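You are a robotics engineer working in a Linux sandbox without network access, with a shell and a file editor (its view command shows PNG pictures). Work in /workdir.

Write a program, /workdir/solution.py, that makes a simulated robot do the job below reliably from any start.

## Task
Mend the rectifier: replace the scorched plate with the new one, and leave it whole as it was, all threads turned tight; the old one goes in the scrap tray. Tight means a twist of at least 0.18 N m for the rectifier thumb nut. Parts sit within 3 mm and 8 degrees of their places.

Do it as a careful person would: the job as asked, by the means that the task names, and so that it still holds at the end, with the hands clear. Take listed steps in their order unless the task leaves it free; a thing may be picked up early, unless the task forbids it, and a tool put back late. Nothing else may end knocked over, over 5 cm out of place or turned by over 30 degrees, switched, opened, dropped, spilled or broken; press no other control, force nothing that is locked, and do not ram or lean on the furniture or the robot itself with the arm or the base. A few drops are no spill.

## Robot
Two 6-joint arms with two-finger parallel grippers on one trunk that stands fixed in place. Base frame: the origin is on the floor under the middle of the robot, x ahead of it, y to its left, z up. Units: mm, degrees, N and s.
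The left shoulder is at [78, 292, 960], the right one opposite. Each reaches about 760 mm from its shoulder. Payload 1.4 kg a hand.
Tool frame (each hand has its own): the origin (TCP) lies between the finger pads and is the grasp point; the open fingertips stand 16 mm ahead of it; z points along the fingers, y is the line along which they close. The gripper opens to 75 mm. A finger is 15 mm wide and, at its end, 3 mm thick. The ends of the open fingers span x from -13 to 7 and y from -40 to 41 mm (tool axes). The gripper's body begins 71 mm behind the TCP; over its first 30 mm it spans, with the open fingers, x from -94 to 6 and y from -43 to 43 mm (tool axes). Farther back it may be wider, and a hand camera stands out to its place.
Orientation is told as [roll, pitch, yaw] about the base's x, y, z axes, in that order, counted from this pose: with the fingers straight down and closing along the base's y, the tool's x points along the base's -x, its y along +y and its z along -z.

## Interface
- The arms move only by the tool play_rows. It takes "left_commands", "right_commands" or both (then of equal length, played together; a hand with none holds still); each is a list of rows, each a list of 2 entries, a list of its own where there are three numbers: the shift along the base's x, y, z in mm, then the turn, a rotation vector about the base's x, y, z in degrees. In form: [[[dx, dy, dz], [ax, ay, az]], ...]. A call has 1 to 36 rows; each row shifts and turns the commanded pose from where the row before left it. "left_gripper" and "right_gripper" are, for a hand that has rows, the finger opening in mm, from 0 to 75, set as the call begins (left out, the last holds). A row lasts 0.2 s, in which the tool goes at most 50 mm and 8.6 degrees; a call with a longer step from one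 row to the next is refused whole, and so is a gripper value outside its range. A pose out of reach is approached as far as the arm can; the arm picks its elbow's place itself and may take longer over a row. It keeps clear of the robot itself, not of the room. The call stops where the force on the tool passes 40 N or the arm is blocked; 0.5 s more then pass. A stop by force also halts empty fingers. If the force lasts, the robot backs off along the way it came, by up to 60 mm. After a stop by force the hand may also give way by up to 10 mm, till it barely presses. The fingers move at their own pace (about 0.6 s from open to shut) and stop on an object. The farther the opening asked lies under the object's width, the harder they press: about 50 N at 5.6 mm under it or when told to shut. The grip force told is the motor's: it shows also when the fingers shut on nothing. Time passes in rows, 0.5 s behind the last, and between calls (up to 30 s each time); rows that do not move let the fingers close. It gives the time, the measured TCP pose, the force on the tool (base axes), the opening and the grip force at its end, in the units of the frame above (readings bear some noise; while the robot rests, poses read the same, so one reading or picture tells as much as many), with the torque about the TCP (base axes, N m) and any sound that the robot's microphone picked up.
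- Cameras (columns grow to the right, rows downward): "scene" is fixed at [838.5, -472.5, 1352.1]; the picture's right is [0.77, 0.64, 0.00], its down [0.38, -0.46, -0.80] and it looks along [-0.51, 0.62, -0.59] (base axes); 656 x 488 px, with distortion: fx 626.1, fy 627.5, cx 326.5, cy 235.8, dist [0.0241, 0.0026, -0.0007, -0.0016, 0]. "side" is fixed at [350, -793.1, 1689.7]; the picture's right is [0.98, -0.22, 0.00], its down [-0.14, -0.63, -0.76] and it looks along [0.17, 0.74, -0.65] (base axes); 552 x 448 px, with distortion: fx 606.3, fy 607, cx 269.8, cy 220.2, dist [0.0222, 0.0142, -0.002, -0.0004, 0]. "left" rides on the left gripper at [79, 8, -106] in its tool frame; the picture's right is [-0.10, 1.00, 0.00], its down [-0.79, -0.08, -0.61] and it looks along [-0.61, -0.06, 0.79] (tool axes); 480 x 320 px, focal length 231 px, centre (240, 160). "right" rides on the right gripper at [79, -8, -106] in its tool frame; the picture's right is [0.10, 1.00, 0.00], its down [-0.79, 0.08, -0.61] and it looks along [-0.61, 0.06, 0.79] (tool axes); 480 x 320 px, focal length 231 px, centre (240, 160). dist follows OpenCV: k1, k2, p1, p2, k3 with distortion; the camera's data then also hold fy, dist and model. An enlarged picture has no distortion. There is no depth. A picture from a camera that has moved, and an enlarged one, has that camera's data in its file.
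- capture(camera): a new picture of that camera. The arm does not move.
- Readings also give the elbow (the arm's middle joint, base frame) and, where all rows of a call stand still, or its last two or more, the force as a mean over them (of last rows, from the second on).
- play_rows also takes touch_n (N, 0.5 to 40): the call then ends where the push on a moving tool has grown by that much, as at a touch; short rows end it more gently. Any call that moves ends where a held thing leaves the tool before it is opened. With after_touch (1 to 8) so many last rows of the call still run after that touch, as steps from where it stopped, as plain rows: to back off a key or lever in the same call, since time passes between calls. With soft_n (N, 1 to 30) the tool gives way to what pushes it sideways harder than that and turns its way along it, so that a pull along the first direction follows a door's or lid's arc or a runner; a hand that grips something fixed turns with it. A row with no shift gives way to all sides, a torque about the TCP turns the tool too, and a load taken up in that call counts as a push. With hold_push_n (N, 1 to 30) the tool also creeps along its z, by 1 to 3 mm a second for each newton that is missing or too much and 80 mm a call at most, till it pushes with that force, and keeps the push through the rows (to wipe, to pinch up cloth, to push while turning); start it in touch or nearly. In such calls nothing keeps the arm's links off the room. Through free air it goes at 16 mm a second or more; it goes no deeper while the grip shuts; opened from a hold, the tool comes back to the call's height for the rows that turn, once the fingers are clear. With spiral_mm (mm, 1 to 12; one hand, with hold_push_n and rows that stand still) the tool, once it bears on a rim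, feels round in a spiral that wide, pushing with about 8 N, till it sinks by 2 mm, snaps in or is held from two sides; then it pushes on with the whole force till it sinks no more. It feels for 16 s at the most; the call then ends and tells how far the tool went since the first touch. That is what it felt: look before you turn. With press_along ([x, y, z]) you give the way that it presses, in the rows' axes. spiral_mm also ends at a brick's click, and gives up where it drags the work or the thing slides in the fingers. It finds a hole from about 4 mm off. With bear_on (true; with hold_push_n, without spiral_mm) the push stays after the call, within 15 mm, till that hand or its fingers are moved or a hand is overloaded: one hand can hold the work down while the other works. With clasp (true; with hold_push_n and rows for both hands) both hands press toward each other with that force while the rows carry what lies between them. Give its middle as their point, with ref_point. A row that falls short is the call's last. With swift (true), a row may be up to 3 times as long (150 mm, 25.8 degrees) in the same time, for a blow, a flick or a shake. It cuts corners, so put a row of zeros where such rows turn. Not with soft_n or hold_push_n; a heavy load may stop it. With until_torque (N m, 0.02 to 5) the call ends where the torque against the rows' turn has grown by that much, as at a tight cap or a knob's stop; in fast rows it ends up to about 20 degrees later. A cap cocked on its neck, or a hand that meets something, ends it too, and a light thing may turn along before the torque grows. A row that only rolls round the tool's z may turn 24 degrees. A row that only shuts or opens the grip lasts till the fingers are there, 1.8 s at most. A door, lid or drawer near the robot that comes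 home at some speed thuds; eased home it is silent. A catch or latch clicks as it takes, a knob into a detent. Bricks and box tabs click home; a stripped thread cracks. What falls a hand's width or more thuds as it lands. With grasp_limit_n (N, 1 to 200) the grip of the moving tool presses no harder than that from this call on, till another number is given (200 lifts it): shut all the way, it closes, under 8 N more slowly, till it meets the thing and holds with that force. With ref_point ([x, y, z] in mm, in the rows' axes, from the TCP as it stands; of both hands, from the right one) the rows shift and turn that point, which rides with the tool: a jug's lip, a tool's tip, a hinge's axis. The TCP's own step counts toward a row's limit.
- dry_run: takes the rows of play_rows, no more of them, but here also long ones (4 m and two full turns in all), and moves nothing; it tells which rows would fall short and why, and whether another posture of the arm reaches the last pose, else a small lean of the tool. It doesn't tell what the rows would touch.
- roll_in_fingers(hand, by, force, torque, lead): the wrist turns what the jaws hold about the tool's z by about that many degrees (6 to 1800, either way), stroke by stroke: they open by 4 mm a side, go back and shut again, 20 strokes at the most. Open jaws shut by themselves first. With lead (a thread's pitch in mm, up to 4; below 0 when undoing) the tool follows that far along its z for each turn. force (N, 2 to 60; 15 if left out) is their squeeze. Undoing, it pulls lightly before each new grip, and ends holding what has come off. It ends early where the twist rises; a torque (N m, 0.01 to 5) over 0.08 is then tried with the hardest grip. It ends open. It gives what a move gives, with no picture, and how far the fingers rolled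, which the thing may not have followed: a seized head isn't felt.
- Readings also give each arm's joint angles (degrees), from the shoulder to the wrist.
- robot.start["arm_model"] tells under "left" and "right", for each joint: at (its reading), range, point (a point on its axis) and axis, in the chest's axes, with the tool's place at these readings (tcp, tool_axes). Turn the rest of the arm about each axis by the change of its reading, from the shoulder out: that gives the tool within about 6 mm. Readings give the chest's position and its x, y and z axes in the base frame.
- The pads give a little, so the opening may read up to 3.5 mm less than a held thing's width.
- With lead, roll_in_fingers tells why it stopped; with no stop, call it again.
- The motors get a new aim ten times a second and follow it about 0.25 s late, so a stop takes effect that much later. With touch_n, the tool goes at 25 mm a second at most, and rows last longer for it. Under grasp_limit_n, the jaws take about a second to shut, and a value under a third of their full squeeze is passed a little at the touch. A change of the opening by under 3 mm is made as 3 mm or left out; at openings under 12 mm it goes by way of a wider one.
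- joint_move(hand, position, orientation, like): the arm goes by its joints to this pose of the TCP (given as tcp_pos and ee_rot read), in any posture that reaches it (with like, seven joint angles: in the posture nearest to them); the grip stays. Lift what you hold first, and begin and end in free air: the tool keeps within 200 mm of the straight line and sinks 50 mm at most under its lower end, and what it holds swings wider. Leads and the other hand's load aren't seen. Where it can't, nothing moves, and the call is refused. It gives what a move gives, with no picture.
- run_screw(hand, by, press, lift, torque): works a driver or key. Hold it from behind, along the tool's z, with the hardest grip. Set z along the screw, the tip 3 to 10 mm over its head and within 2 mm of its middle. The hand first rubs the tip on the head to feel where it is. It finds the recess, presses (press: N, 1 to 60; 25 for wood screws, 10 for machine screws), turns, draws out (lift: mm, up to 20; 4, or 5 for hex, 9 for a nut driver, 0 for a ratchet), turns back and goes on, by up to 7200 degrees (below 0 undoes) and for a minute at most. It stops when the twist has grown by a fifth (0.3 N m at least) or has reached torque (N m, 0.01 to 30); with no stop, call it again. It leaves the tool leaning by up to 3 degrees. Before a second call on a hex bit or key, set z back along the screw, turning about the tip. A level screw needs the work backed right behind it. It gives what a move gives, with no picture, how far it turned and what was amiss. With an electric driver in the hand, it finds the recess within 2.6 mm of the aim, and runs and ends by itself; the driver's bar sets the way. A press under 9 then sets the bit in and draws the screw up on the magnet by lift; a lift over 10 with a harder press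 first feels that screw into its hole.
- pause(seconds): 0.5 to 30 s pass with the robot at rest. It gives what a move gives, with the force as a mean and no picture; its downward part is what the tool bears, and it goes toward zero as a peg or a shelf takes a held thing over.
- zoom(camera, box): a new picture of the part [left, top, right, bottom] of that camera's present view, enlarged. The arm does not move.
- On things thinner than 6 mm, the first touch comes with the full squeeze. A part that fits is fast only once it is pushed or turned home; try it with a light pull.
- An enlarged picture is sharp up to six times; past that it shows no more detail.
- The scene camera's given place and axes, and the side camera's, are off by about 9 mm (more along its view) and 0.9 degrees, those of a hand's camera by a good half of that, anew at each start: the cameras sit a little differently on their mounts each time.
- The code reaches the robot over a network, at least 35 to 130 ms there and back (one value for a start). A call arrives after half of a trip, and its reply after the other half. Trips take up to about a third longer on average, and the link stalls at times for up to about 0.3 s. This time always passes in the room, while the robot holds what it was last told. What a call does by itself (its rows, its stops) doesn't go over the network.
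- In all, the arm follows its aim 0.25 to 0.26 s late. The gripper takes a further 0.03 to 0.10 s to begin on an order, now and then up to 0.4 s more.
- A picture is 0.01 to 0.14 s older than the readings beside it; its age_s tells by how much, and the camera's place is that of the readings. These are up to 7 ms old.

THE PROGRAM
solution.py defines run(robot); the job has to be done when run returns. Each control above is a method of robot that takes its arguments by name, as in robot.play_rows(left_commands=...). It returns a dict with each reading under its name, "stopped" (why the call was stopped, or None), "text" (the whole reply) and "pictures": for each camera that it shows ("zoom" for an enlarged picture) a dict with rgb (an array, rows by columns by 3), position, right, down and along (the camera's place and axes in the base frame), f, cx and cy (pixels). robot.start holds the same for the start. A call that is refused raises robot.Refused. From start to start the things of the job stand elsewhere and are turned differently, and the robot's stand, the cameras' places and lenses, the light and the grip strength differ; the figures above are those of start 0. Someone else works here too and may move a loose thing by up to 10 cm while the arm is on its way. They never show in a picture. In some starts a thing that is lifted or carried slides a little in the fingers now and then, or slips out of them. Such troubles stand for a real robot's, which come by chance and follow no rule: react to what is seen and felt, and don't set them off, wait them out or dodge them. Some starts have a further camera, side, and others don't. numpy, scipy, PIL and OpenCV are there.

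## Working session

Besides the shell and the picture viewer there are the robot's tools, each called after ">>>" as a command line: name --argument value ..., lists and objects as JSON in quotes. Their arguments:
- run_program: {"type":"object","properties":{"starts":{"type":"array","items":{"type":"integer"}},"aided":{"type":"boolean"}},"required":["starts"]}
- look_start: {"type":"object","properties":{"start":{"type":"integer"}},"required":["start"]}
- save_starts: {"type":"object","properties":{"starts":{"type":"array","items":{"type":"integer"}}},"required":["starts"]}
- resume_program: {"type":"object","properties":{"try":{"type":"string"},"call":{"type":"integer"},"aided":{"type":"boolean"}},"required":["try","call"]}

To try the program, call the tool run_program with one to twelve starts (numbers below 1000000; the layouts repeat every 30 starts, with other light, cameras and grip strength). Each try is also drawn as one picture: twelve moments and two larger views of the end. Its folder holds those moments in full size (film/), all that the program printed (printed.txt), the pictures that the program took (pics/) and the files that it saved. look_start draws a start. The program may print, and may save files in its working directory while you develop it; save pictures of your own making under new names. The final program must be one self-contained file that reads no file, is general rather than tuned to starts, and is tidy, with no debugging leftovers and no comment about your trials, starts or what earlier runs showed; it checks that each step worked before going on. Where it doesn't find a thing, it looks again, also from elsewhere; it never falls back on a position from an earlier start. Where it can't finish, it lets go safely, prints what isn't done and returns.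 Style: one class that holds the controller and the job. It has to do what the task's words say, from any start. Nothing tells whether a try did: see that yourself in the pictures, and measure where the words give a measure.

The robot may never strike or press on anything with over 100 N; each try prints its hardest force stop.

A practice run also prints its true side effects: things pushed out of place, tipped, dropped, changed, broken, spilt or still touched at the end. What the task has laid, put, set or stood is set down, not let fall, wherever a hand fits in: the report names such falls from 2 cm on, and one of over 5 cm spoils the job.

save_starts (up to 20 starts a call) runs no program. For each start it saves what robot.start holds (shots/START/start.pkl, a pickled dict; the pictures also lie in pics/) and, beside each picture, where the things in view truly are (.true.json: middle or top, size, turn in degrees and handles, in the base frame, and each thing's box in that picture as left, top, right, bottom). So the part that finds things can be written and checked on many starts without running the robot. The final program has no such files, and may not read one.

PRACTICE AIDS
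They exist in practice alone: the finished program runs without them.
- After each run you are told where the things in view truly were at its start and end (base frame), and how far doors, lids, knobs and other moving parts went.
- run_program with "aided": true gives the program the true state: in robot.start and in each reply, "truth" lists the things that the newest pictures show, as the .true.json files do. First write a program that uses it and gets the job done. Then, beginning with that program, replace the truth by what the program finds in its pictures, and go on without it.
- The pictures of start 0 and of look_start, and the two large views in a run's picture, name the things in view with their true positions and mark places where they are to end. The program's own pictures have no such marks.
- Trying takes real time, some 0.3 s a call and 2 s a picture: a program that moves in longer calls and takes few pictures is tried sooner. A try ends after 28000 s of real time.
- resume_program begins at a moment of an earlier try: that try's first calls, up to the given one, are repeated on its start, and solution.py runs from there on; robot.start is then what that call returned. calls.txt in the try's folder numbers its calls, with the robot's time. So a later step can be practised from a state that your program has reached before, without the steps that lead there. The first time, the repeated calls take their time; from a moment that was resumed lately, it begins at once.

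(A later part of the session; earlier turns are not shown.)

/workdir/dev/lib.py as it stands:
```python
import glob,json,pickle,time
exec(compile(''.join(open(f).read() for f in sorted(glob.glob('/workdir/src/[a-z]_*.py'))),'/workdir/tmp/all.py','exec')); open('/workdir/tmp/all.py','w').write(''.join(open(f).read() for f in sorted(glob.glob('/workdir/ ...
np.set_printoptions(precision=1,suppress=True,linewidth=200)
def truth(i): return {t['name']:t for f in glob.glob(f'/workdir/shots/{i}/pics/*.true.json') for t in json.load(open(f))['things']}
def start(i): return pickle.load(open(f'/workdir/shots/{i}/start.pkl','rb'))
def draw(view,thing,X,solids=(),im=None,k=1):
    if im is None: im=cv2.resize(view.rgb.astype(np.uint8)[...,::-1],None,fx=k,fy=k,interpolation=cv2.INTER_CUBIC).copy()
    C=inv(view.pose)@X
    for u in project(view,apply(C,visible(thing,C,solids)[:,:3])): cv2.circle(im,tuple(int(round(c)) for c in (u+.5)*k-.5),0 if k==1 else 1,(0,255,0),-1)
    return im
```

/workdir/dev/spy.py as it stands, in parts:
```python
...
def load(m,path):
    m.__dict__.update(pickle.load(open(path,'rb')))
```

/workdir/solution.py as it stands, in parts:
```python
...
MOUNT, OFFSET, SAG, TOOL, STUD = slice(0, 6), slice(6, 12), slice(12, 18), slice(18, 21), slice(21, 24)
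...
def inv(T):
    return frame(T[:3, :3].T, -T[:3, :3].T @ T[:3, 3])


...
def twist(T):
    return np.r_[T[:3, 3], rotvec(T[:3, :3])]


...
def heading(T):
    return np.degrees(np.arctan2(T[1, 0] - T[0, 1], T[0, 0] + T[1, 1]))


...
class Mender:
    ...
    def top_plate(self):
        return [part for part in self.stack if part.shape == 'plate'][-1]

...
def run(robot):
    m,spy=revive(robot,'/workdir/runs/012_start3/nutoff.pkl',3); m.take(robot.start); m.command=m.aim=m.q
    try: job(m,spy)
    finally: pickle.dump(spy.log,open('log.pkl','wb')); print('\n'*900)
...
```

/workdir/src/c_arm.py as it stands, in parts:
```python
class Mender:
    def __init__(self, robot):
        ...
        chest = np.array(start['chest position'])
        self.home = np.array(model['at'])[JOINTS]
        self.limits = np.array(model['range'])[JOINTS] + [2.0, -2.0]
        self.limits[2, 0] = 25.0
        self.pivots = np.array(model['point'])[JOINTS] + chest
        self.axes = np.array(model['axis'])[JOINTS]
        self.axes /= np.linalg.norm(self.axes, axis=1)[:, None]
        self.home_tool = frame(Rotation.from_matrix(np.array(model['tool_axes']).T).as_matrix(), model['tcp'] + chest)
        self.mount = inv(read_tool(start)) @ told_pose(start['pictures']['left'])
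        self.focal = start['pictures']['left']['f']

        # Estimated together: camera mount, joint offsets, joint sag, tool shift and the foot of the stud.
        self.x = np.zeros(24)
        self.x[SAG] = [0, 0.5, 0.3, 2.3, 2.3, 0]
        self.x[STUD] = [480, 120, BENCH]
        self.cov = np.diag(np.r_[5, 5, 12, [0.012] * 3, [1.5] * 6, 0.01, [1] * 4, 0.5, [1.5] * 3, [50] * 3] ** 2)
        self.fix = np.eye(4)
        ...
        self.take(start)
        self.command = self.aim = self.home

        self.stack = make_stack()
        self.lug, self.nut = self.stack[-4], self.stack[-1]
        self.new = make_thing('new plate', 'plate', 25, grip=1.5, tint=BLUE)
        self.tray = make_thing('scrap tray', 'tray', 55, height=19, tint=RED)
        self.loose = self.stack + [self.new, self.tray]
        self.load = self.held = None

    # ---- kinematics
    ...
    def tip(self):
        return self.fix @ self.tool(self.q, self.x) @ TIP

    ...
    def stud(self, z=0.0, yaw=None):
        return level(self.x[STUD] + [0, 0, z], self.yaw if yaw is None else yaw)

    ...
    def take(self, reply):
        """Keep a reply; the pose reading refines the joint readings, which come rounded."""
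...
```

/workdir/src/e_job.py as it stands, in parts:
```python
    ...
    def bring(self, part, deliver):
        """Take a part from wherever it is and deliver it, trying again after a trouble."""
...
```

```bash
cd /workdir && cat src/e_*.py; cat dev/spy2.py
```

```text
    # ---- handling parts

    def holding(self):
        return self.load is not None and -3.7 < self.gap - self.load.width < 1

    def load_height(self):
        if not self.holding():
            raise RuntimeError('it slipped out of the fingers')
        return self.above_bench(self.tip() @ self.held)

    def over_stack(self, offset, z, yaw=None, **options):
        """Bring a point of the hand above the stud and measure the stack, which may have been moved."""
        self.travel(self.stud(z, yaw) @ offset, **options)
        try:
            return self.sight_stack()
        except RuntimeError:
            self.find_stack()
            self.travel(self.stud(z, yaw) @ offset)
            return self.sight_stack(12)

    def grasp(self, part, X):
        F = X @ part.grip
        self.glide(F, pace=8)
        if self.miss(F) > 1.3:
            self.settle(F, 1.5, tries=2)
        self.fingers(0)
        error = (inv(F) @ self.tip())[:3, 3]
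        self.load, self.held = part, shift(-error[0], 0, -error[2]) @ inv(part.grip)
        if not self.holding():
            raise RuntimeError('the fingers missed it')

    def release(self, gap=None):
        self.fingers(gap or self.load.opening)
        self.load = None

    def lift_off(self):
        """Draw the load straight up off the stud."""
        yaw = heading(self.tip() @ self.held)
        self.glide(self.stud(STUD_TIP + 11, yaw) @ inv(self.held), pace=6)
        self.load_height()

    def take_off(self, part):
        if part is self.nut:
            self.unscrew()
        else:
            view = self.over_stack(part.grip, HOVER - 5, left_gripper=part.opening)
            X = self.see_on_stud(view, part)
            if X is None:
                raise RuntimeError('it is not on the stud')
            self.glide(shift(z=14) @ X @ part.grip, pace=15)
            self.sight_stack()
            seated = self.above_bench(X) < part.foot + 3.5
            self.grasp(part, self.stud(part.foot - 0.5 if seated else self.above_bench(X), heading(X)))
        self.stack.pop()
        part.moved = True
        self.lift_off()

    def way_to_grip(self, part):
        """The part's pose, turned by its symmetry so that the hand gets at it best."""
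        X = level(part.place[:3, 3], heading(part.place) if part.period else self.yaw)
        fingers = list(product((0, 10, 20), np.array([-1, 1]) * (part.opening / 2 + 2), [0]))

        def cost(X):
            points = apply(X @ part.grip, fingers)
            crowding = sum(max(0, radius + 4 - np.hypot(*(points - middle)[:, :2].T).min())
                           for middle, radius in self.others(part))
            return abs(wrap(heading(X) - self.yaw)) + 20 * crowding

        for X in sorted((X @ level((0, 0, 0), turn) for turn in range(0, 360, part.period or 15)), key=cost):
            if self.lack(X @ part.grip) < 4 and self.reachable(shift(z=25) @ X @ part.grip):
                return X
        raise RuntimeError('the hand cannot get at it')

    def pick_up(self, part):
        mistaken = []
        for _ in range(8):
            if part.place is None:
                self.find(part, mistaken)
            part.place = X = self.way_to_grip(part)
            self.travel(shift(z=22) @ X @ part.grip, left_gripper=part.opening)
            if not self.see_on_bench(part, 25, (-6, 0, 6)):
                mistaken.append((X[:3, 3], 10))
                self.find(part, mistaken)
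                continue
            before, X = X, self.way_to_grip(part)
            if np.linalg.norm(twist(inv(before) @ X) * [1, 1, 1, 0, 0, 60]) < 10:
                self.grasp(part, X)
                part.moved, part.place = True, None
                return
        raise RuntimeError('it does not stay in one place')

    def park(self, part):
        middle = shift(y=-part.grip[1, 3])
        X = self.free_spot(part.radius + 5, part.opening / 2 + 2) @ middle
        self.see_load()
        F = X @ inv(self.held)
        self.travel(shift(z=max(1.0, 2 - self.above_bench(F))) @ F)
        self.load_height()
        part.place = self.tip() @ self.held
        self.release()
        self.glide(shift(z=22) @ self.tip(), pace=12)
        if not self.see_on_bench(part, 12):
            raise RuntimeError('it does not lie where it was put')

    def lower(self, z, yaw, offset=(0, 0), pace=3.0):
        """Lower the load along the stud; tells whether it got there."""
        self.glide(self.stud(z, yaw) @ shift(*offset) @ inv(self.held), pace)
        return self.load_height() < z + 4

    def put_on(self, part):
        yaw = self.nut_arc()[1] - 20 if part is self.nut else None
        for offset in ((0, 0), (0, 0), (1.5, 0), (-1.5, 0), (0, 1.5), (0, -1.5), (3, 0), (-3, 0)):
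            self.over_stack(inv(self.held), STUD_TIP + 13, yaw)
            self.see_load()
            self.settle(self.stud(STUD_TIP + 4, yaw) @ shift(*offset) @ inv(self.held), 1.0)
            if self.lower(STUD_TIP - 8, yaw, offset):
                break
            self.lift_off()
        else:
            raise RuntimeError('it does not go onto the stud')
        seat = part.foot + 6 * (part is self.nut)
        for z in np.linspace(STUD_TIP - 8, seat, 2 + int((STUD_TIP - 8 - seat) / 14))[1:]:
            if not any(self.lower(z, yaw, offset, 4) for offset in ((0, 0), (2, 0), (0, 2), (-2, 0), (0, -2), (0, 0))):
                raise RuntimeError('it sticks on the stud')
        self.stack.append(part)
        self.release()
        self.glide(shift(z=16) @ self.tip(), pace=12)
        X = self.see_on_stud(self.sight_stack(), part)
        if X is None or self.above_bench(X) > seat + 4 or abs(heading(inv(self.stud()) @ X)) > 5:
            raise RuntimeError('it does not sit right')

    def place_in_tray(self):
        """Where the fingertips can let the plate go: as low, level and central as reach and the rectifier allow."""
        tray = self.tray.place
        corners = list(product((-25, 25), (-25, 25), [4]))
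        for tilt, height in ((0, 2), (8, 6), (14, 10), (20, 13), (26, 15), (30, 26), (36, 36)):
            for turn in (0, 10, -10, 20, -20, 30, -30, 45, -45, 60):
                poses = [level(apply(tray, (x, y, 4 + height)), self.bearing(tray) + turn) @ pitch(-tilt)
                         for x, y in product(range(-18, 19, 6), repeat=2)]
                poses = [X for X in poses if abs(apply(inv(tray) @ X, corners)[:, :2]).max() < 46
                         and self.lack(X @ inv(self.held)) < 0]
                for cost in (lambda X: np.hypot(*(X - tray)[:2, 3]), self.distance):
                    if poses and self.reachable(shift(z=10) @ min(poses, key=cost) @ inv(self.held), 36):
                        return min(poses, key=cost) @ inv(self.held)
        raise RuntimeError('the scrap tray is out of reach')

    def scrap(self, plate):
        for _ in range(5):
            before, F = self.tray.place, self.place_in_tray()
            lookout = level(F[:3, 3], heading(F)) @ shift(-25, 0, 45) @ frame(level((0, 0, 0), -heading(F))[:3, :3] @ F[:3, :3])
            lookout = shift(z=max(0, self.lack(lookout))) @ lookout
            self.travel(lookout)
            if not self.see_on_bench(self.tray, 40):
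                self.find(self.tray)
            elif np.hypot(*(self.tray.place - before)[:2, 3]) < 20:
                break
        else:
            raise RuntimeError('the scrap tray does not stay in one place')
        self.see_load()
        self.travel(self.place_in_tray())
        self.load_height()
        plate.place = level(np.r_[self.tip()[:2, 3], self.tray.place[2, 3] + 4], heading(self.tip()))
        self.release(62)
        self.travel(lookout)
        if not self.see_on_bench(plate, 30) or abs(inv(self.tray.place) @ plate.place)[:2, 3].max() > 35:
            raise RuntimeError('it does not lie in the tray')

    def recover(self, part):
        """After a trouble: set down what is still held, or find out whether the part is on the stud."""
        near = np.hypot(*(self.tip() - self.stud())[:2, 3]) < 25
        if self.holding():
            if self.on_stud(part):
                self.release()
            else:
                if near:
                    self.lift_off()
                return self.park(part)
        if self.load is part and not self.on_stud(part) and part.place is None:
            part.place = level(np.r_[self.tip()[:2, 3], self.x[STUD][2]], self.yaw)
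        self.load = None
        self.fingers(part.opening)
        self.travel(self.stud(HOVER) @ part.grip)
        self.stack = [other for other in self.stack if other is not part]
        if self.see_on_stud(self.picture(self.stud(part.foot + 20), 50), part) is not None:
            self.stack.append(part)
            part.place = None

    def bring(self, part, deliver):
        """Take a part from wherever it is and deliver it, trying again after a trouble."""
        for attempt in range(7):
            try:
                if attempt:
                    self.recover(part)
                self.take_off(part) if self.on_stud(part) else self.pick_up(part)
                return deliver(part)
            except (RuntimeError, self.robot.Refused) as trouble:
                print(f'{part.name}: {trouble}')
        raise RuntimeError(f'the {part.name} could not be brought to its place')

    # ---- the thumb nut

    def nut_arc(self):
        """The least and the greatest yaw at which the hand can grip the nut."""
        yaws = self.bearing(self.stud()) + np.arange(-65, 66, 5)
        yaws = [yaw for yaw in yaws if self.reachable(self.stud(130, yaw) @ self.nut.grip, 36)]
        if len(yaws) < 8:
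            raise RuntimeError('the nut is out of reach')
        return yaws[0], yaws[-1]

    def nut_height(self, expected):
        X = self.see_on_stud(self.sight_stack(), self.nut)
        return expected if X is None else self.above_bench(X)

    def open_round_nut(self, z, yaw):
        F = self.stud(z, yaw) @ self.nut.grip
        if self.miss(F) > 2.5 or abs(heading(inv(F) @ self.tip())) > 5:
            self.glide(F, pace=8)
            self.settle(F, 1.5, tries=2)

    def stroke(self, start, end, z, press, **options):
        """Shut on the nut and turn it, bearing down by press mm so that the block keeps its place."""
        yaws = start + (end - start) * eased(2 + int(abs(end - start) / 15))
        frames = [self.stud(z - press, yaw) @ self.nut.grip for yaw in (start, *yaws)]
        self.load, self.held = self.nut, inv(self.nut.grip)
        self.follow(frames + [self.stud(z, end) @ self.nut.grip], wait=3, left_gripper=0, swift=True, **options)
        self.load_height()

    def swing_back(self, z, end):
        start, self.load = heading(self.tip()), None
        yaws = start + wrap(end - start) * eased(2 + int(abs(wrap(end - start)) / 18))
        self.follow([self.stud(z, yaw) @ self.nut.grip for yaw in yaws], wait=3, left_gripper=44, swift=True)

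    def comes_off(self, z, yaw):
        """Pull lightly at the nut; tells whether it follows."""
        before = self.load_height()
        self.glide(self.stud(z + 9, yaw) @ self.nut.grip, pace=4)
        if self.load_height() > before + 4.5:
            return True
        self.glide(self.stud(z, yaw) @ self.nut.grip, pace=6)
        return False

    def unscrew(self):
        self.over_stack(self.nut.grip, HOVER - 8, left_gripper=44)
        low, high = self.nut_arc()
        z = self.nut.foot
        self.swing_back(HOVER - 12, low)
        for k in range(60):
            if k % 3 == 0:
                z = self.nut_height(z)
            self.open_round_nut(z, low)
            self.stroke(low, high, z, PRESS if k == 0 else 0)
            z = min(z + (high - low) / 360, self.nut.foot + 7)
            if z > self.nut.foot + 5 and self.comes_off(z, high):
                return
            self.swing_back(z, low)
        raise RuntimeError('it does not come off')

    def tighten(self, z, yaw):
        """Turn on in small steps while bearing down; tells whether the twist got well past the one asked for."""
        self.open_round_nut(z, yaw)
        self.fingers(0)
        self.load, twists = self.nut, []
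        for turn in range(0, 85, 6):
            self.glide(self.stud(z - PRESS, yaw - turn) @ self.nut.grip, pace=5)
            twists.append(self.reply['left_wrist_torque'][2])
            if len(twists) > 2 and np.mean(twists[-2:]) > TWIST:
                break
        self.load_height()
        self.glide(self.stud(z, heading(self.tip())) @ self.nut.grip, pace=5)
        self.release(44)
        return np.mean(twists[-2:]) > TWIST

    def screw_on(self):
        low, high = self.nut_arc()
        z = self.nut.foot + 6
        self.swing_back(z + 12, high)
        for k in range(70):
            if k % 3 == 0:
                z = self.nut_height(z)
            near = z < self.nut.foot + 2
            self.open_round_nut(z, high)
            self.stroke(high, low, z, PRESS if near else 2.5, until_torque=0.25)
            z = max(z - (high - low) / 360, self.nut.foot)
            resisted = self.reply['stopped'] or self.reply['left_wrist_torque'][2] > 0.15
            self.swing_back(z, high)
            if resisted and near and self.tighten(z, high):
                return
        raise RuntimeError('the thumb nut does not get tight')

    # ---- the job

    def look_round(self, views):
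        for turn, back, z in views:
            F = self.stud(z, self.bearing(self.stud()) + turn) @ shift(-back)
            if self.reachable(F):
                self.over_stack(shift(-back), z, heading(F), left_gripper=60)

    def prepare(self):
        """Find the things, and learn where the camera and the fingertips truly are."""
        self.clear_right_arm()
        self.find_stack()
        self.look_round(((40, 25, 175), (-45, 25, 175), (-20, 20, 170)))
        self.find(self.new)
        self.find(self.tray)
        tried = []
        while len(tried) < 4:
            X = self.free_spot(30, 50, tried)
            self.travel(X @ shift(-25, 0, 25))
            if self.calibrate_fingers():
                break
            tried.append(X[:3, 3])
        else:
            raise RuntimeError('the fingertips do not show in the picture')
        self.look_round(((-20, 10, 155), (45, 5, 150), (-45, 5, 150)))
        self.drift = 1.0

    def withdraw(self):
        self.travel(self.stud(HOVER + 30, self.bearing(self.stud())) @ shift(-130), left_gripper=60)

    def mend(self):
        todo = ['find the things', 'take the stack apart', 'scrap the scorched plate', 'fit the new plate',
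                'put the stack together', 'tighten the thumb nut']
        try:
            self.prepare()
            todo.pop(0)
            parked = []
            while self.stack[-1].shape != 'plate' or self.stack[-1].tint:
                if len(self.stack) == 1:
                    raise RuntimeError('no plate looks scorched')
                parked.append(self.stack[-1])
                self.bring(parked[-1], self.park)
            todo.pop(0)
            self.new.foot = self.stack[-1].foot
            self.stack[-1].name = 'scorched plate'
            self.bring(self.stack[-1], self.scrap)
            todo.pop(0)
            self.bring(self.new, self.put_on)
            todo.pop(0)
            for part in reversed(parked):
                self.bring(part, self.put_on)
            todo.pop(0)
            self.screw_on()
            todo.pop(0)
            self.withdraw()
            print('The rectifier is mended.')
        except (RuntimeError, self.robot.Refused) as trouble:
            print(f'Stopped: {trouble}. Not done: {", ".join(todo)}.')


def run(robot):
    Mender(robot).mend()

import pickle
np.set_printoptions(precision=1, suppress=True, linewidth=200)
class Spy:
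    def __init__(s,robot): s.r=robot; s.start=robot.start; s.log=[]; s.n=0; s.truth=robot.start.get('truth'); s.Refused=robot.Refused; s.m=None; s.tag=''
    def __getattr__(s,name):
        def call(**k):
            r=getattr(s.r,name)(**k); s.n+=1
            if r.get('truth'): s.truth=r['truth']
            return r
        return call
    def true(s,name): 
        t=[t for t in s.truth or [] if t['name']==name]
        return (t[0].get('centre'),t[0].get('yaw'),t[0].get('tilt')) if t else None
def say(m,tag,F=None):
    r=m.reply; e=twist(inv(F)@m.tip()) if F is not None else np.zeros(6)
    print(' ',tag,e[:3],np.degrees(e[3:]),'gap',m.gap,r['left_gripper_force'],'F',r['left_contact_force'],'T',r['left_wrist_torque'][2],r['stopped'],[l for l in r['text'].split('\n') if 'sound' in l or 'hear' in l])
def revive(robot,path,i):
    spy=Spy(robot); now=robot.start; spy.start=pickle.load(open(f'/workdir/shots/{i}/start.pkl','rb')); m=Mender(spy)
    d=pickle.load(open(path,'rb')); m.__dict__.update({k:v for k,v in d.items() if k in m.__dict__}); m.old=d; return m,spy
```

```bash
cd /workdir && python - <<'E'
import re
s=open('src/e_job.py').read()
i=s.index('    def mend(self):')
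s=s[:i]+'''    def take_apart(self):
        while self.stack[-1].shape != 'plate' or self.stack[-1].tint:
            part = self.stack[-1]
            if part is self.stack[0]:
                raise RuntimeError('no plate looks scorched')
            self.bring(part, self.park)
            self.parked.append(part)
        self.stack[-1].name = 'scorched plate'
        self.new.foot = self.stack[-1].foot

    def scrap_old_plate(self):
        self.bring(self.stack[-1], self.scrap)

    def fit_new_plate(self):
        self.bring(self.new, self.put_on)

    def put_together(self):
        while self.parked:
            self.bring(self.parked[-1], self.put_on)
            self.parked.pop()

    def mend(self):
        steps = [self.prepare, self.take_apart, self.scrap_old_plate, self.fit_new_plate, self.put_together,
                 self.screw_on, self.withdraw]
        try:
            while steps:
                steps[0]()
                steps.pop(0)
            print('The rectifier is mended.')
        except (RuntimeError, self.robot.Refused) as trouble:
            print(f'Stopped: {trouble}. Not done:', ', '.join(step.__name__.replace('_', ' ') for step in steps))


def run(robot):
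    Mender(robot).mend()
'''
open('src/e_job.py','w').write(s)
s=open('src/c_arm.py').read()
s=s.replace("        self.load = self.held = None\n","        self.parked = []\n        self.load = self.held = None\n")
open('src/c_arm.py','w').write(s)
E
cat > dev/h.py <<'E'


# ===== dev harness =====
import pickle, functools, os, traceback, time
np.set_printoptions(precision=1, suppress=True, linewidth=220)
class Spy:
    def __init__(s,robot): s.r=robot; s.start=robot.start; s.n=0; s.truth=robot.start.get('truth'); s.Refused=robot.Refused; s.clock=0; s.depth=0
    def __getattr__(s,name):
        def call(**k):
            s.n+=1
            r=getattr(s.r,name)(**k)
            if r.get('truth'): s.truth=r['truth']
            if 'clock' in r: s.clock=r['clock']
            snd=[l for l in r['text'].split('\n') if 'sound' in l or 'hear' in l]
            if snd or r.get('stopped'): P('!!',name,r.get('stopped'),snd)
            return r
        return call
SPY=None
def P(*a): print(f'{SPY.n:4d} {SPY.clock:6.1f} '+'  '*SPY.depth+' '.join(str(x) for x in a),flush=True)
def fmt(m,a):
    if isinstance(a,SimpleNamespace): return getattr(a,'name','view')
    if isinstance(a,np.ndarray) and a.shape==(4,4):
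        X=inv(m.stud())@a; return f'S{X[:3,3]}y{heading(X):.0f}'
    if isinstance(a,(float,np.floating)): return f'{a:.1f}'
    if callable(a): return a.__name__
    if isinstance(a,(tuple,list)): return '('+','.join(fmt(m,b) for b in a[:4])+')'
    return str(a)
def state(m):
    r=m.reply
    return f"tip {fmt(m,m.tip())} gap {m.gap} F {r['left_contact_force']} T {r['left_wrist_torque'][2]}"
def trace(name,enter=True,post=False):
    f=getattr(Mender,name)
    @functools.wraps(f)
    def g(m,*a,**k):
        if name in ('bring','screw_on','take_apart'): checkpoint(m)
        if name in STEPS: m.step=name
        if name in ('bring','screw_on'): checkpoint(m)
        args=' '.join(fmt(m,x) for x in a)
        if enter: P(name,args); SPY.depth+=1
        try: out=f(m,*a,**k)
        except Exception as e:
            if enter: SPY.depth-=1
            P('XX',name,args,repr(e),state(m)); raise
        if enter: SPY.depth-=1
        if post or out is not None: P('<',name,'' if enter else args,'->',fmt(m,out),state(m) if post else '')
        return out
    setattr(Mender,name,g)
def checkpoint(m):
    d={k:v for k,v in m.__dict__.items() if k not in('robot','reply')}; d['start']={k:v for k,v in SPY.start.items() if k!='pictures'}; d['start']['pictures']={k:{a:b for a,b in v.items() if a!='rgb'} for k,v in SPY.start['pictures'].items()}
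    pickle.dump(d,open(f'ck{SPY.n}.pkl','wb'))
STEPS=['prepare','take_apart','scrap_old_plate','fit_new_plate','put_together','screw_on','withdraw']
for n_ in STEPS+['bring','find_stack','find','free_spot','take_off','pick_up','park','put_on','scrap','recover','unscrew','tighten','calibrate_fingers','give_up','regrip']:
    if hasattr(Mender,n_): trace(n_)
for n_ in ['grasp','lift_off','lower','stroke','comes_off','settle','release']: trace(n_,False,True)
for n_ in ['see_on_stud','nut_arc','way_to_grip','place_in_tray']: trace(n_,False)
_sl=Mender.see_load
def see_load(m,*a,**k):
    try: return _sl(m,*a,**k)
    finally: t=twist(m.held@m.load.grip); P('load',t[:3],np.degrees(t[3:]),LAST[0])
Mender.see_load=see_load
_ss=Mender.sight_stack
def sight_stack(m,*a,**k):
    x=m.x[STUD].copy(); v=_ss(m,*a,**k); P('stack',m.x[STUD],'d',m.x[STUD]-x,'fix',m.fix[:3,3],f'yaw {m.yaw:.1f}',m.top_plate().tint,LAST[0]); return v
Mender.sight_stack=sight_stack
_sb=Mender.see_on_bench
def see_on_bench(m,t,*a,**k):
    g=t.place; ok=_sb(m,t,*a,**k); P('bench',t.name,a[0],ok,fmt(m,g),'->',fmt(m,LAST[1]),LAST[0]); return ok
Mender.see_on_bench=see_on_bench
LAST=['',None]
_loc=locate
def locate(view,thing,X,*a,**k):
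    q,Y,H=_loc(view,thing,X,*a,**k); LAST[:]=[f'q={q:.2f}',Y]; return q,Y,H
_pic=Mender.picture
def picture(m,X,half):
    v=_pic(m,X,half); os.makedirs('v',exist_ok=True)
    pickle.dump(dict(jpg=cv2.imencode('.png',v.rgb.astype(np.uint8))[1],f=v.f,centre=v.centre,pose=v.pose,X=X,half=half,tip=m.tip(),stud=m.stud(),held=m.held,load=m.load and m.load.name,gap=m.gap,q=m.q,truth=SPY.truth,stack=[p.name for p in m.stack]),open(f'v/{SPY.n:04d}.pkl','wb'))
    return v
Mender.picture=picture
def run(robot):
    global SPY
    SPY=Spy(robot)
    try:
        if RESUME:
            d=pickle.load(open('/workdir/runs/'+RESUME[0]+f'/ck{RESUME[1]}.pkl','rb')); SPY.n=RESUME[1]; SPY.start=d.pop('start')
            m=Mender(SPY); m.__dict__.update(d); m.take(robot.start)
            for n in STEPS[:STEPS.index(m.step)]: setattr(m,n,lambda:None)
        else: m=Mender(SPY)
        if 'hook' in globals(): hook(m)
        m.mend()
    except Exception: traceback.print_exc(file=__import__('sys').stdout)
    P('END'); print('\n'*900)
RESUME=None
E
cat > mk.sh <<'E'
#!/bin/bash
# mk.sh [extra python line]
cd /workdir; cat src/[a-z]_*.py dev/h.py > solution.py; [ -n "$1" ] && echo -e "$1" >> solution.py; python -m py_compile solution.py && echo built
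E
chmod +x mk.sh; ./mk.sh; cat tmp/t.py | head -40; head -20 runs/022_start3/calls.txt
```

```text
built
import sys; sys.path.insert(0,'/workdir/dev')
from lib import *
def fake(i):
    m=Mender(SimpleNamespace(start=start(i),Refused=KeyError)); T=truth(i); c=T['scorched plate']['centre']; m.x[STUD]=[c[0],c[1],740]; m.yaw=-45.
    m.tray.place=level([*T['scrap']['top'][:2],740],T['scrap']['yaw']); m.new.place=level([*T['new plate']['centre'][:2],756],-45); m.worst=0; m.rows=0
    def play(cs,**k):
        m.q=m.command=cs[-1]; m.rows+=len(cs); m.minj4=min(getattr(m,'minj4',99),min(c[2] for c in cs))
    m.play=play; m.picture=lambda X,h: None
    return m
import builtins
def bb(view,X):
    g=np.arange(-280,281,2.); grid=np.stack(np.meshgrid(g,g),-1); bare=grid[...,1]>-188
    for t in m.loose:
        if t.place is not None:
            P=apply(inv(t.place@shift(y=t.grip[1,3]))@X,np.dstack([grid,0*g[:,None]+0*g])); r=5*(t is m.new)+6
            bare&=~((abs(P[...,0])<t.radius+r)&(abs(P[...,1])<t.width/2+r))
    return grid,bare,bare|True
import lib; lib.bare_bench=bb
for i in range(30):
    m=fake(i); t0=time.time(); out=f'{i:2d} '
    try:
        m.travel(m.stud(155)); X=m.free_spot(30,50); out+=str((inv(m.stud())@X)[:2,3].round().astype(int))+' | '
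        for _ in range(6):
            p=m.stack.pop(); m.load=p; m.held=inv(p.grip); m.travel(m.stud(150)@p.grip); X=m.free_spot(p.radius+5,p.opening/2+2); out+=str((inv(m.stud())@X)[:2,3].round().astype(int)); p.place=X@shift(y=-p.grip[1,3]); m.travel(p.place@p.grip); m.load=None
        p=m.stack.pop(); m.load=p; m.held=inv(p.grip); m.travel(m.stud(150)@p.grip); m.see_on_bench=lambda *a: True; m.see_load=lambda: 0; m.load_height=lambda: 0; m.minj4=99
        F=m.place_in_tray(); out+=' tray tilt %.0f z %.0f'%(np.degrees(np.arccos(F[2,2])),F[2,3]-744); m.scrap(p); m.load=None; m.travel(shift(z=22)@m.way_to_grip(m.new)@m.new.grip); out+=' j4 %.0f'%m.minj4; a=m.nut_arc(); out+=' arc %.0f'%(a[1]-a[0]); m.withdraw()
    except RuntimeError as e: out+=' !! '+str(e)
    print(out,'%.0fs'%(time.time()-t0))
1 3.0 s play_rows
2 3.1 s zoom
3 7.0 s play_rows
4 7.1 s zoom
5 11.6 s play_rows
6 11.6 s zoom
7 13.6 s play_rows
8 13.7 s zoom
9 16.3 s play_rows
10 18.5 s play_rows
11 19.4 s play_rows
12 19.5 s zoom
13 20.5 s play_rows
14 20.6 s zoom
15 22.8 s play_rows
16 25.2 s play_rows
17 25.3 s zoom
18 29.3 s play_rows
19 29.3 s zoom
20 33.7 s play_rows
```

>>> run_program --starts '[0,3,5,8]' --aided true

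```text
start 0: the program ran to its end; ended at 337 s after 157 calls; force stops 0; side effects: none; picture: runs/023_start0/film.png
truly, at the start (base frame, mm): black lug middle [538.0, 129.0, 776.0], turned -45.0 degrees; rectifier plate middle [548.0, 138.0, 784.0], turned -45.0 degrees; rectifier plate middle [548.0, 138.0, 800.0], turned -45.0 degrees; new plate middle [438.0, 241.0, 760.0], turned -45.0 degrees; rectifier plate middle [548.0, 138.0, 832.0], turned -45.0 degrees; red lug middle [538.0, 129.0, 840.0], turned -45.0 degrees; stack insulator middle [548.0, 138.0, 848.0], turned -45.0 degrees; pressure ring middle [548.0, 138.0, 856.0], turned -45.0 degrees; rectifier thumb nut middle [548.0, 138.0, 867.0], turned -45.0 degrees; scorched plate middle [548.0, 138.0, 816.0], turned -45.0 degrees; scrap top [621.0, -15.0, 744.0], turned -44.0 degrees; plate rest middle [438.0, 241.0, 751.0], turned -45.0 degrees; vacuum tube middle [477.0, 386.0, 785.0], turned -45.0 degrees; vacuum tube middle [513.0, 350.0, 787.0], turned -45.0 degrees; vacuum tube middle [548.0, 315.0, 789.0], turned -45.0 degrees; rectifier block middle [548.0, 138.0, 809.0], turned -45.0 degrees
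truly, at the end (base frame, mm): black lug middle [538.0, 129.0, 776.0], turned -45.0 degrees; rectifier plate middle [548.0, 138.0, 784.0], turned -45.0 degrees; rectifier plate middle [548.0, 138.0, 799.0], turned -45.0 degrees; new plate middle [438.0, 241.0, 760.0], turned -45.0 degrees; rectifier plate middle [549.0, 138.0, 831.0], turned -45.0 degrees; red lug middle [539.0, 128.0, 839.0], turned -44.0 degrees; stack insulator middle [502.0, 43.0, 744.0], turned -42.0 degrees; pressure ring middle [431.0, 145.0, 744.0], turned -49.0 degrees; rectifier thumb nut middle [465.0, 78.0, 747.0], turned -101.0 degrees; scorched plate middle [548.0, 138.0, 815.0], turned -45.0 degrees; scrap top [621.0, -15.0, 744.0], turned -44.0 degrees; rectifier block middle [548.0, 138.0, 809.0], turned -45.0 degrees; vacuum tube middle [619.0, 244.0, 787.0], turned -45.0 degrees; vacuum tube middle [583.0, 280.0, 785.0], turned -45.0 degrees; scrap tray middle [621.0, -15.0, 751.0], turned -44.0 degrees; plate rest middle [438.0, 241.0, 751.0], turned -45.0 degrees
er red lug RuntimeError('a pose is out of reach') tip S[10.9 -1.2 98.7]y91 gap 70.8 F [0.7, -0.5, 0.0] T 0.01
red lug: a pose is out of reach
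 152  332.9     recover red lug
 153  333.7     XX recover red lug RuntimeError('a pose is out of reach') tip S[10.8 -1.2 98.7]y91 gap 70.8 F [0.5, 0.3, 0.0] T 0.0
red lug: a pose is out of reach
 153  333.7     recover red lug
 154  334.6     XX recover red lug RuntimeError('a pose is out of reach') tip S[10.8 -1.2 98.7]y91 gap 70.8 F [0.5, -1.1, -0.5] T -0.03
red lug: a pose is out of reach
 154  334.6     recover red lug
 155  335.4     XX recover red lug RuntimeError('a pose is out of reach') tip S[10.8 -1.2 98.6]y91 gap 70.8 F [1.0, -0.3, 0.1] T 0.0
red lug: a pose is out of reach
 155  335.4     recover red lug
 156  336.2     XX recover red lug RuntimeError('a pose is out of reach') tip S[10.7 -1.3 98.6]y91 gap 70.8 F [1.3, 0.0, 0.1] T 0.04
red lug: a pose is out of reach
 156  336.2     recover red lug
 157  337.0     XX recover red lug RuntimeError('a pose is out of reach') tip S[10.7 -1.3 98.6]y91 gap 70.8 F [0.7, -1.4, 0.1] T -0.01
red lug: a pose is out of reach
 157  337.0   XX bring red lug park RuntimeError('the red lug could not be brought to its place') tip S[10.7 -1.3 98.6]y91 gap 70.8 F [0.7, -1.4, 0.1] T -0.01
 157  337.0 XX take_apart  RuntimeError('the red lug could not be brought to its place') tip S[10.7 -1.3 98.6]y91 gap 70.8 F [0.7, -1.4, 0.1] T -0.01
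Stopped: the red lug could not be brought to its place. Not done: take apart, scrap old plate, fit new plate, put together, screw on, withdraw
 157  337.0 END

start 3: the program ran to its end; ended at 954 s after 446 calls; force stops 0; side effects: none; picture: runs/023_start3/film.png
truly, at the start (base frame, mm): black lug middle [468.0, 199.0, 776.0], turned -45.0 degrees; rectifier plate middle [477.0, 209.0, 784.0], turned -45.0 degrees; plate spacer middle [477.0, 209.0, 792.0], turned -45.0 degrees; rectifier plate middle [477.0, 209.0, 800.0], turned -45.0 degrees; plate spacer middle [477.0, 209.0, 808.0], turned -45.0 degrees; new plate middle [368.0, 311.0, 760.0], turned -45.0 degrees; plate spacer middle [477.0, 209.0, 824.0], turned -45.0 degrees; rectifier plate middle [477.0, 209.0, 832.0], turned -45.0 degrees; red lug middle [468.0, 199.0, 840.0], turned -45.0 degrees; stack insulator middle [477.0, 209.0, 848.0], turned -45.0 degrees; pressure ring middle [477.0, 209.0, 856.0], turned -45.0 degrees; rectifier thumb nut middle [477.0, 209.0, 867.0], turned -45.0 degrees; scorched plate middle [477.0, 209.0, 816.0], turned -45.0 degrees; scrap top [555.0, 105.0, 744.0], turned -51.0 degrees; plate rest middle [368.0, 311.0, 751.0], turned -45.0 degrees; vacuum tube middle [442.0, 421.0, 787.0], turned -45.0 degrees
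truly, at the end (base frame, mm): black lug middle [465.0, 197.0, 776.0], turned -53.0 degrees; rectifier plate middle [475.0, 205.0, 784.0], turned -53.0 degrees; plate spacer middle [475.0, 205.0, 792.0], turned -53.0 degrees; rectifier plate middle [475.0, 205.0, 800.0], turned -53.0 degrees; plate spacer middle [475.0, 205.0, 808.0], turned -53.0 degrees; new plate middle [476.0, 205.0, 816.0], turned -53.0 degrees; plate spacer middle [476.0, 206.0, 824.0], turned -52.0 degrees; rectifier plate middle [475.0, 205.0, 832.0], turned -51.0 degrees; red lug middle [465.0, 197.0, 840.0], turned -50.0 degrees; stack insulator middle [475.0, 206.0, 848.0], turned -57.0 degrees; pressure ring middle [476.0, 206.0, 856.0], turned -55.0 degrees; rectifier thumb nut middle [475.0, 205.0, 866.0], turned -98.0 degrees; scorched plate middle [551.0, 109.0, 748.0], turned -22.0 degrees; scrap top [555.0, 105.0, 744.0], turned -51.0 degrees; plate rest middle [366.0, 311.0, 751.0], turned -45.0 degrees; rectifier block middle [475.0, 205.0, 809.0], turned -53.0 degrees
y-30 gap 24.6 F [0.7, 1.0, -0.3] T 0.05
 423  888.5   < stroke 52.6 -77.4 121.9 12.0 -> None tip S[ -2.3   1.2 125.8]y-30 gap 24.2 F [0.3, -0.7, 0.0] T 0.05
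 425  896.7   < stroke 52.6 -77.4 121.5 12.0 -> None tip S[ -1.9   0.8 125.9]y-30 gap 24.5 F [-0.2, 0.9, -0.1] T 0.03
 427  900.3   stack [473.5 207.2 740.2] d [-0.1 -0.6 -0.1] fix [ 0.1  0.3 -0.5] yaw -45.0 (-1, 0, 1) q=0.94
 427  900.3   < see_on_stud view thumb nut -> S[  0.    0.  121.9]y-0 
 428  906.6   < stroke 52.6 -77.4 121.9 12.0 -> None tip S[ -2.8   1.9 125.4]y-30 gap 24.8 F [-1.9, -0.1, -0.3] T 0.04
 430  915.2   < stroke 52.6 -77.4 121.6 12.0 -> None tip S[ -3.2   2.1 125.5]y-30 gap 24.5 F [-0.1, 0.5, -3.3] T 0.04
 432  925.0   < stroke 52.6 -77.4 121.2 12.0 -> None tip S[ -3.6   2.1 126.2]y-30 gap 24.2 F [1.4, -1.4, -0.4] T 0.06
 434  928.6   stack [473.4 206.3 740.1] d [-0.1 -0.9 -0. ] fix [ 0.1  0.5 -0.4] yaw -45.0 (-1, 0, 1) q=0.94
 434  928.6   < see_on_stud view thumb nut -> S[  0.    0.  119.9]y0 
 437  935.3   < settle S[  0.5  -4.  124.9]y98 1.5 -> None tip S[  0.9  -4.  125.1]y98 gap 44.2 F [-1.5, 0.5, -0.7] T 0.0
 438  938.3   !! play_rows stopped in row 9 (left hand): the torque grew by the amount asked; the commanded pose is now the measured one []
 438  938.3   < stroke 52.6 -77.4 119.9 12.0 -> None tip S[ -3.2  -0.9 124. ]y47 gap 24.5 F [-0.6, -0.3, -0.3] T -0.35
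 439  941.4   tighten 120 52.6
 445  950.1     < release 44 -> None tip S[  0.5  -7.  124.2]y96 gap 43.8 F [-0.5, -0.1, -0.4] T -0.02
 445  950.1   < tighten  -> True 
 445  950.1 withdraw 
The rectifier is mended.
 446  954.3 END

start 5: the program ran to its end; ended at 1295 s after 733 calls; force stops 0; side effects: none; picture: runs/023_start5/film.png
truly, at the start (base frame, mm): black lug middle [468.0, 129.0, 776.0], turned -45.0 degrees; rectifier plate middle [477.0, 138.0, 784.0], turned -45.0 degrees; rectifier plate middle [477.0, 138.0, 800.0], turned -45.0 degrees; new plate middle [368.0, 241.0, 760.0], turned -45.0 degrees; rectifier plate middle [477.0, 138.0, 832.0], turned -45.0 degrees; red lug middle [468.0, 129.0, 840.0], turned -45.0 degrees; stack insulator middle [477.0, 138.0, 848.0], turned -45.0 degrees; pressure ring middle [477.0, 138.0, 856.0], turned -45.0 degrees; rectifier thumb nut middle [477.0, 138.0, 867.0], turned -45.0 degrees; scorched plate middle [477.0, 138.0, 816.0], turned -45.0 degrees; scrap top [575.0, -2.0, 744.0], turned -49.0 degrees; plate rest middle [368.0, 241.0, 751.0], turned -45.0 degrees; vacuum tube middle [442.0, 350.0, 787.0], turned -45.0 degrees; vacuum tube middle [477.0, 315.0, 789.0], turned -45.0 degrees; rectifier block middle [477.0, 138.0, 809.0], turned -45.0 degrees; vacuum tube middle [406.0, 386.0, 785.0], turned -45.0 degrees
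truly, at the end (base frame, mm): black lug middle [466.0, 128.0, 776.0], turned -48.0 degrees; rectifier plate middle [476.0, 137.0, 784.0], turned -48.0 degrees; rectifier plate middle [476.0, 137.0, 800.0], turned -48.0 degrees; new plate middle [476.0, 137.0, 816.0], turned -48.0 degrees; rectifier plate middle [476.0, 137.0, 832.0], turned -48.0 degrees; red lug middle [465.0, 129.0, 840.0], turned -51.0 degrees; stack insulator middle [476.0, 137.0, 848.0], turned -70.0 degrees; pressure ring middle [476.0, 137.0, 856.0], turned -52.0 degrees; rectifier thumb nut middle [476.0, 137.0, 867.0], turned -65.0 degrees; scorched plate middle [570.0, -2.0, 748.0], turned -30.0 degrees; scrap top [575.0, -2.0, 744.0], turned -49.0 degrees; plate rest middle [391.0, 216.0, 751.0], turned -48.0 degrees; rectifier block middle [476.0, 137.0, 809.0], turned -47.0 degrees; vacuum tube middle [477.0, 315.0, 789.0], turned -45.0 degrees; vacuum tube middle [513.0, 280.0, 785.0], turned -45.0 degrees; vacuum tube middle [442.0, 350.0, 787.0], turned -45.0 degrees
truly, parts that move: winder spindle turns from 0 (shut) to 360 (open) degrees: 0 at the start, 0 to 0 on the way, 0 at the end; counter reset key slides from 0 (shut) to 2 (open) mm: -0 at the start, -0 to -0 on the way, -0 at the end; winder crank turns from 0 (shut) to 360 (open) degrees: 0 at the start, 0 to 0 on the way, 0 at the end
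]y90 gap 24.6 F [-1.5, 1.1, -0.2] T -0.07
 690 1195.9   tighten 121.6 44.2
 693 1201.8     < settle S[ -0.   -4.  126.6]y89 1.5 -> None tip S[ -0.2  -4.  125.8]y90 gap 43.5 F [0.2, -0.3, -0.3] T 0.0
 711 1232.7     < release 44 -> None tip S[ -5.3   0.6 125.3]y6 gap 43.5 F [-1.4, -0.1, -0.3] T 0.0
 711 1232.7   < tighten  -> False 
 713 1239.0   < settle S[ -0.   -4.  126.6]y89 1.5 -> None tip S[ -0.7  -3.6 126.4]y90 gap 43.5 F [-2.5, 1.9, -1.1] T 0.01
 714 1244.1   < stroke 44.2 -85.8 121.6 12.0 -> None tip S[ -3.9   3.8 125.8]y-40 gap 24.0 F [-2.0, 0.0, 0.5] T 0.05
 716 1247.7   stack [481.  137.3 738.9] d [ 0.2 -0.2 -0. ] fix [-0.1  0.1 -0.4] yaw -45.2 (-1, 0, 1) q=0.93
 716 1247.7   < see_on_stud view thumb nut -> S[  0.    0.  121.7]y0 
 719 1254.7   < settle S[ -0.   -4.  126.7]y89 1.5 -> None tip S[ -0.6  -4.2 127. ]y90 gap 44.2 F [-1.4, 0.2, 0.3] T 0.02
 720 1260.2   < stroke 44.2 -85.8 121.7 12.0 -> None tip S[ -4.3   3.7 126.3]y-40 gap 24.6 F [-0.7, 0.5, 0.2] T 0.03
 722 1268.5   < stroke 44.2 -85.8 121.3 12.0 -> None tip S[ -1.5   1.8 125.2]y-40 gap 24.6 F [0.2, -0.6, 0.3] T 0.05
 724 1276.2   !! play_rows stopped in row 15 (left hand): the torque grew by the amount asked; the commanded pose is now the measured one []
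 724 1276.2   < stroke 44.2 -85.8 121.0 12.0 -> None tip S[ -2.3   3.  125.4]y-25 gap 24.3 F [-0.1, -0.2, 2.8] T -0.38
 725 1279.7   tighten 120.6 44.2
 732 1290.5     < release 44 -> None tip S[ -0.1  -3.2 124.4]y83 gap 44.2 F [-0.4, 0.9, 0.4] T -0.03
 732 1290.5   < tighten  -> True 
 732 1290.5 withdraw 
The rectifier is mended.
 733 1294.6 END

start 8: the program ran to its end; ended at 663 s after 374 calls; force stops 0; side effects: none; picture: runs/023_start8/film.png
truly, at the start (base frame, mm): black lug middle [538.0, 128.0, 776.0], turned -45.0 degrees; rectifier plate middle [548.0, 138.0, 784.0], turned -45.0 degrees; rectifier plate middle [548.0, 138.0, 800.0], turned -45.0 degrees; new plate middle [438.0, 240.0, 760.0], turned -45.0 degrees; rectifier plate middle [548.0, 138.0, 832.0], turned -45.0 degrees; red lug middle [538.0, 128.0, 840.0], turned -45.0 degrees; stack insulator middle [548.0, 138.0, 848.0], turned -45.0 degrees; pressure ring middle [548.0, 138.0, 856.0], turned -45.0 degrees; rectifier thumb nut middle [548.0, 138.0, 867.0], turned -45.0 degrees; scorched plate middle [548.0, 138.0, 816.0], turned -45.0 degrees; scrap top [684.0, 31.0, 744.0], turned -50.0 degrees; plate rest middle [438.0, 240.0, 751.0], turned -45.0 degrees; vacuum tube middle [477.0, 385.0, 785.0], turned -45.0 degrees; vacuum tube middle [513.0, 350.0, 787.0], turned -45.0 degrees; vacuum tube middle [548.0, 315.0, 789.0], turned -45.0 degrees; rectifier block middle [548.0, 138.0, 809.0], turned -45.0 degrees
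truly, at the end (base frame, mm): black lug middle [538.0, 129.0, 776.0], turned -45.0 degrees; rectifier plate middle [548.0, 138.0, 784.0], turned -45.0 degrees; rectifier plate middle [548.0, 138.0, 799.0], turned -45.0 degrees; new plate middle [438.0, 240.0, 760.0], turned -45.0 degrees; rectifier plate middle [548.0, 138.0, 831.0], turned -45.0 degrees; red lug middle [539.0, 128.0, 839.0], turned -41.0 degrees; stack insulator middle [490.0, 48.0, 744.0], turned -40.0 degrees; pressure ring middle [428.0, 147.0, 744.0], turned -45.0 degrees; rectifier thumb nut middle [458.0, 82.0, 747.0], turned -106.0 degrees; scorched plate middle [548.0, 138.0, 815.0], turned -45.0 degrees; scrap top [684.0, 31.0, 744.0], turned -50.0 degrees; rectifier block middle [548.0, 138.0, 809.0], turned -45.0 degrees; plate rest middle [438.0, 240.0, 751.0], turned -45.0 degrees; vacuum tube middle [583.0, 279.0, 785.0], turned -45.0 degrees; vacuum tube middle [619.0, 244.0, 787.0], turned -45.0 degrees; vacuum tube middle [548.0, 315.0, 789.0], turned -45.0 degrees
 lug 100 False S[248.7 -38.5   0. ]y28 -> S[224.1 -37.4  -3.8]y-96 q=0.32
 367  650.7         bench red lug 100 False S[100.5 245.1   0. ]y28 -> S[104.7 134.    1.9]y66 q=0.47
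 369  658.4         bench red lug 100 False S[46.7 69.3  0. ]y28 -> S[40.7 54.8 -5.4]y-176 q=0.47
 370  658.4         bench red lug 100 False S[-95.1  -4.8   0. ]y28 -> S[-25.8 -13.7  -4.1]y77 q=0.38
 371  658.4         bench red lug 100 False S[120.8 -72.5   0. ]y28 -> S[120.5 -31.8   3.6]y86 q=0.32
 372  658.4         bench red lug 100 False S[ -21.  -146.6    0. ]y28 -> S[-29.9 -39.3   2.5]y99 q=0.40
 373  658.4         bench red lug 100 False S[ 194.9 -214.3    0. ]y28 -> S[ 191.  -265.4   -1.8]y-3 q=0.39
 374  658.4         bench red lug 100 False S[  53.1 -288.4    0. ]y28 -> S[ 167.  -290.5    3.6]y1 q=0.38
 374  658.4       XX find red lug () RuntimeError('the red lug was not found') tip S[ -56.5 -174.5  156.2]y27 gap 71.0 F [1.3, -0.5, 0.6] T 0.01
 374  658.4     XX pick_up red lug RuntimeError('the red lug was not found') tip S[ -56.5 -174.5  156.2]y27 gap 71.0 F [1.3, -0.5, 0.6] T 0.01
red lug: the red lug was not found
 374  658.4   XX bring red lug park RuntimeError('the red lug could not be brought to its place') tip S[ -56.5 -174.5  156.2]y27 gap 71.0 F [1.3, -0.5, 0.6] T 0.01
 374  658.4 XX take_apart  RuntimeError('the red lug could not be brought to its place') tip S[ -56.5 -174.5  156.2]y27 gap 71.0 F [1.3, -0.5, 0.6] T 0.01
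Stopped: the red lug could not be brought to its place. Not done: take apart, scrap old plate, fit new plate, put together, screw on, withdraw
 374  658.4 END
```

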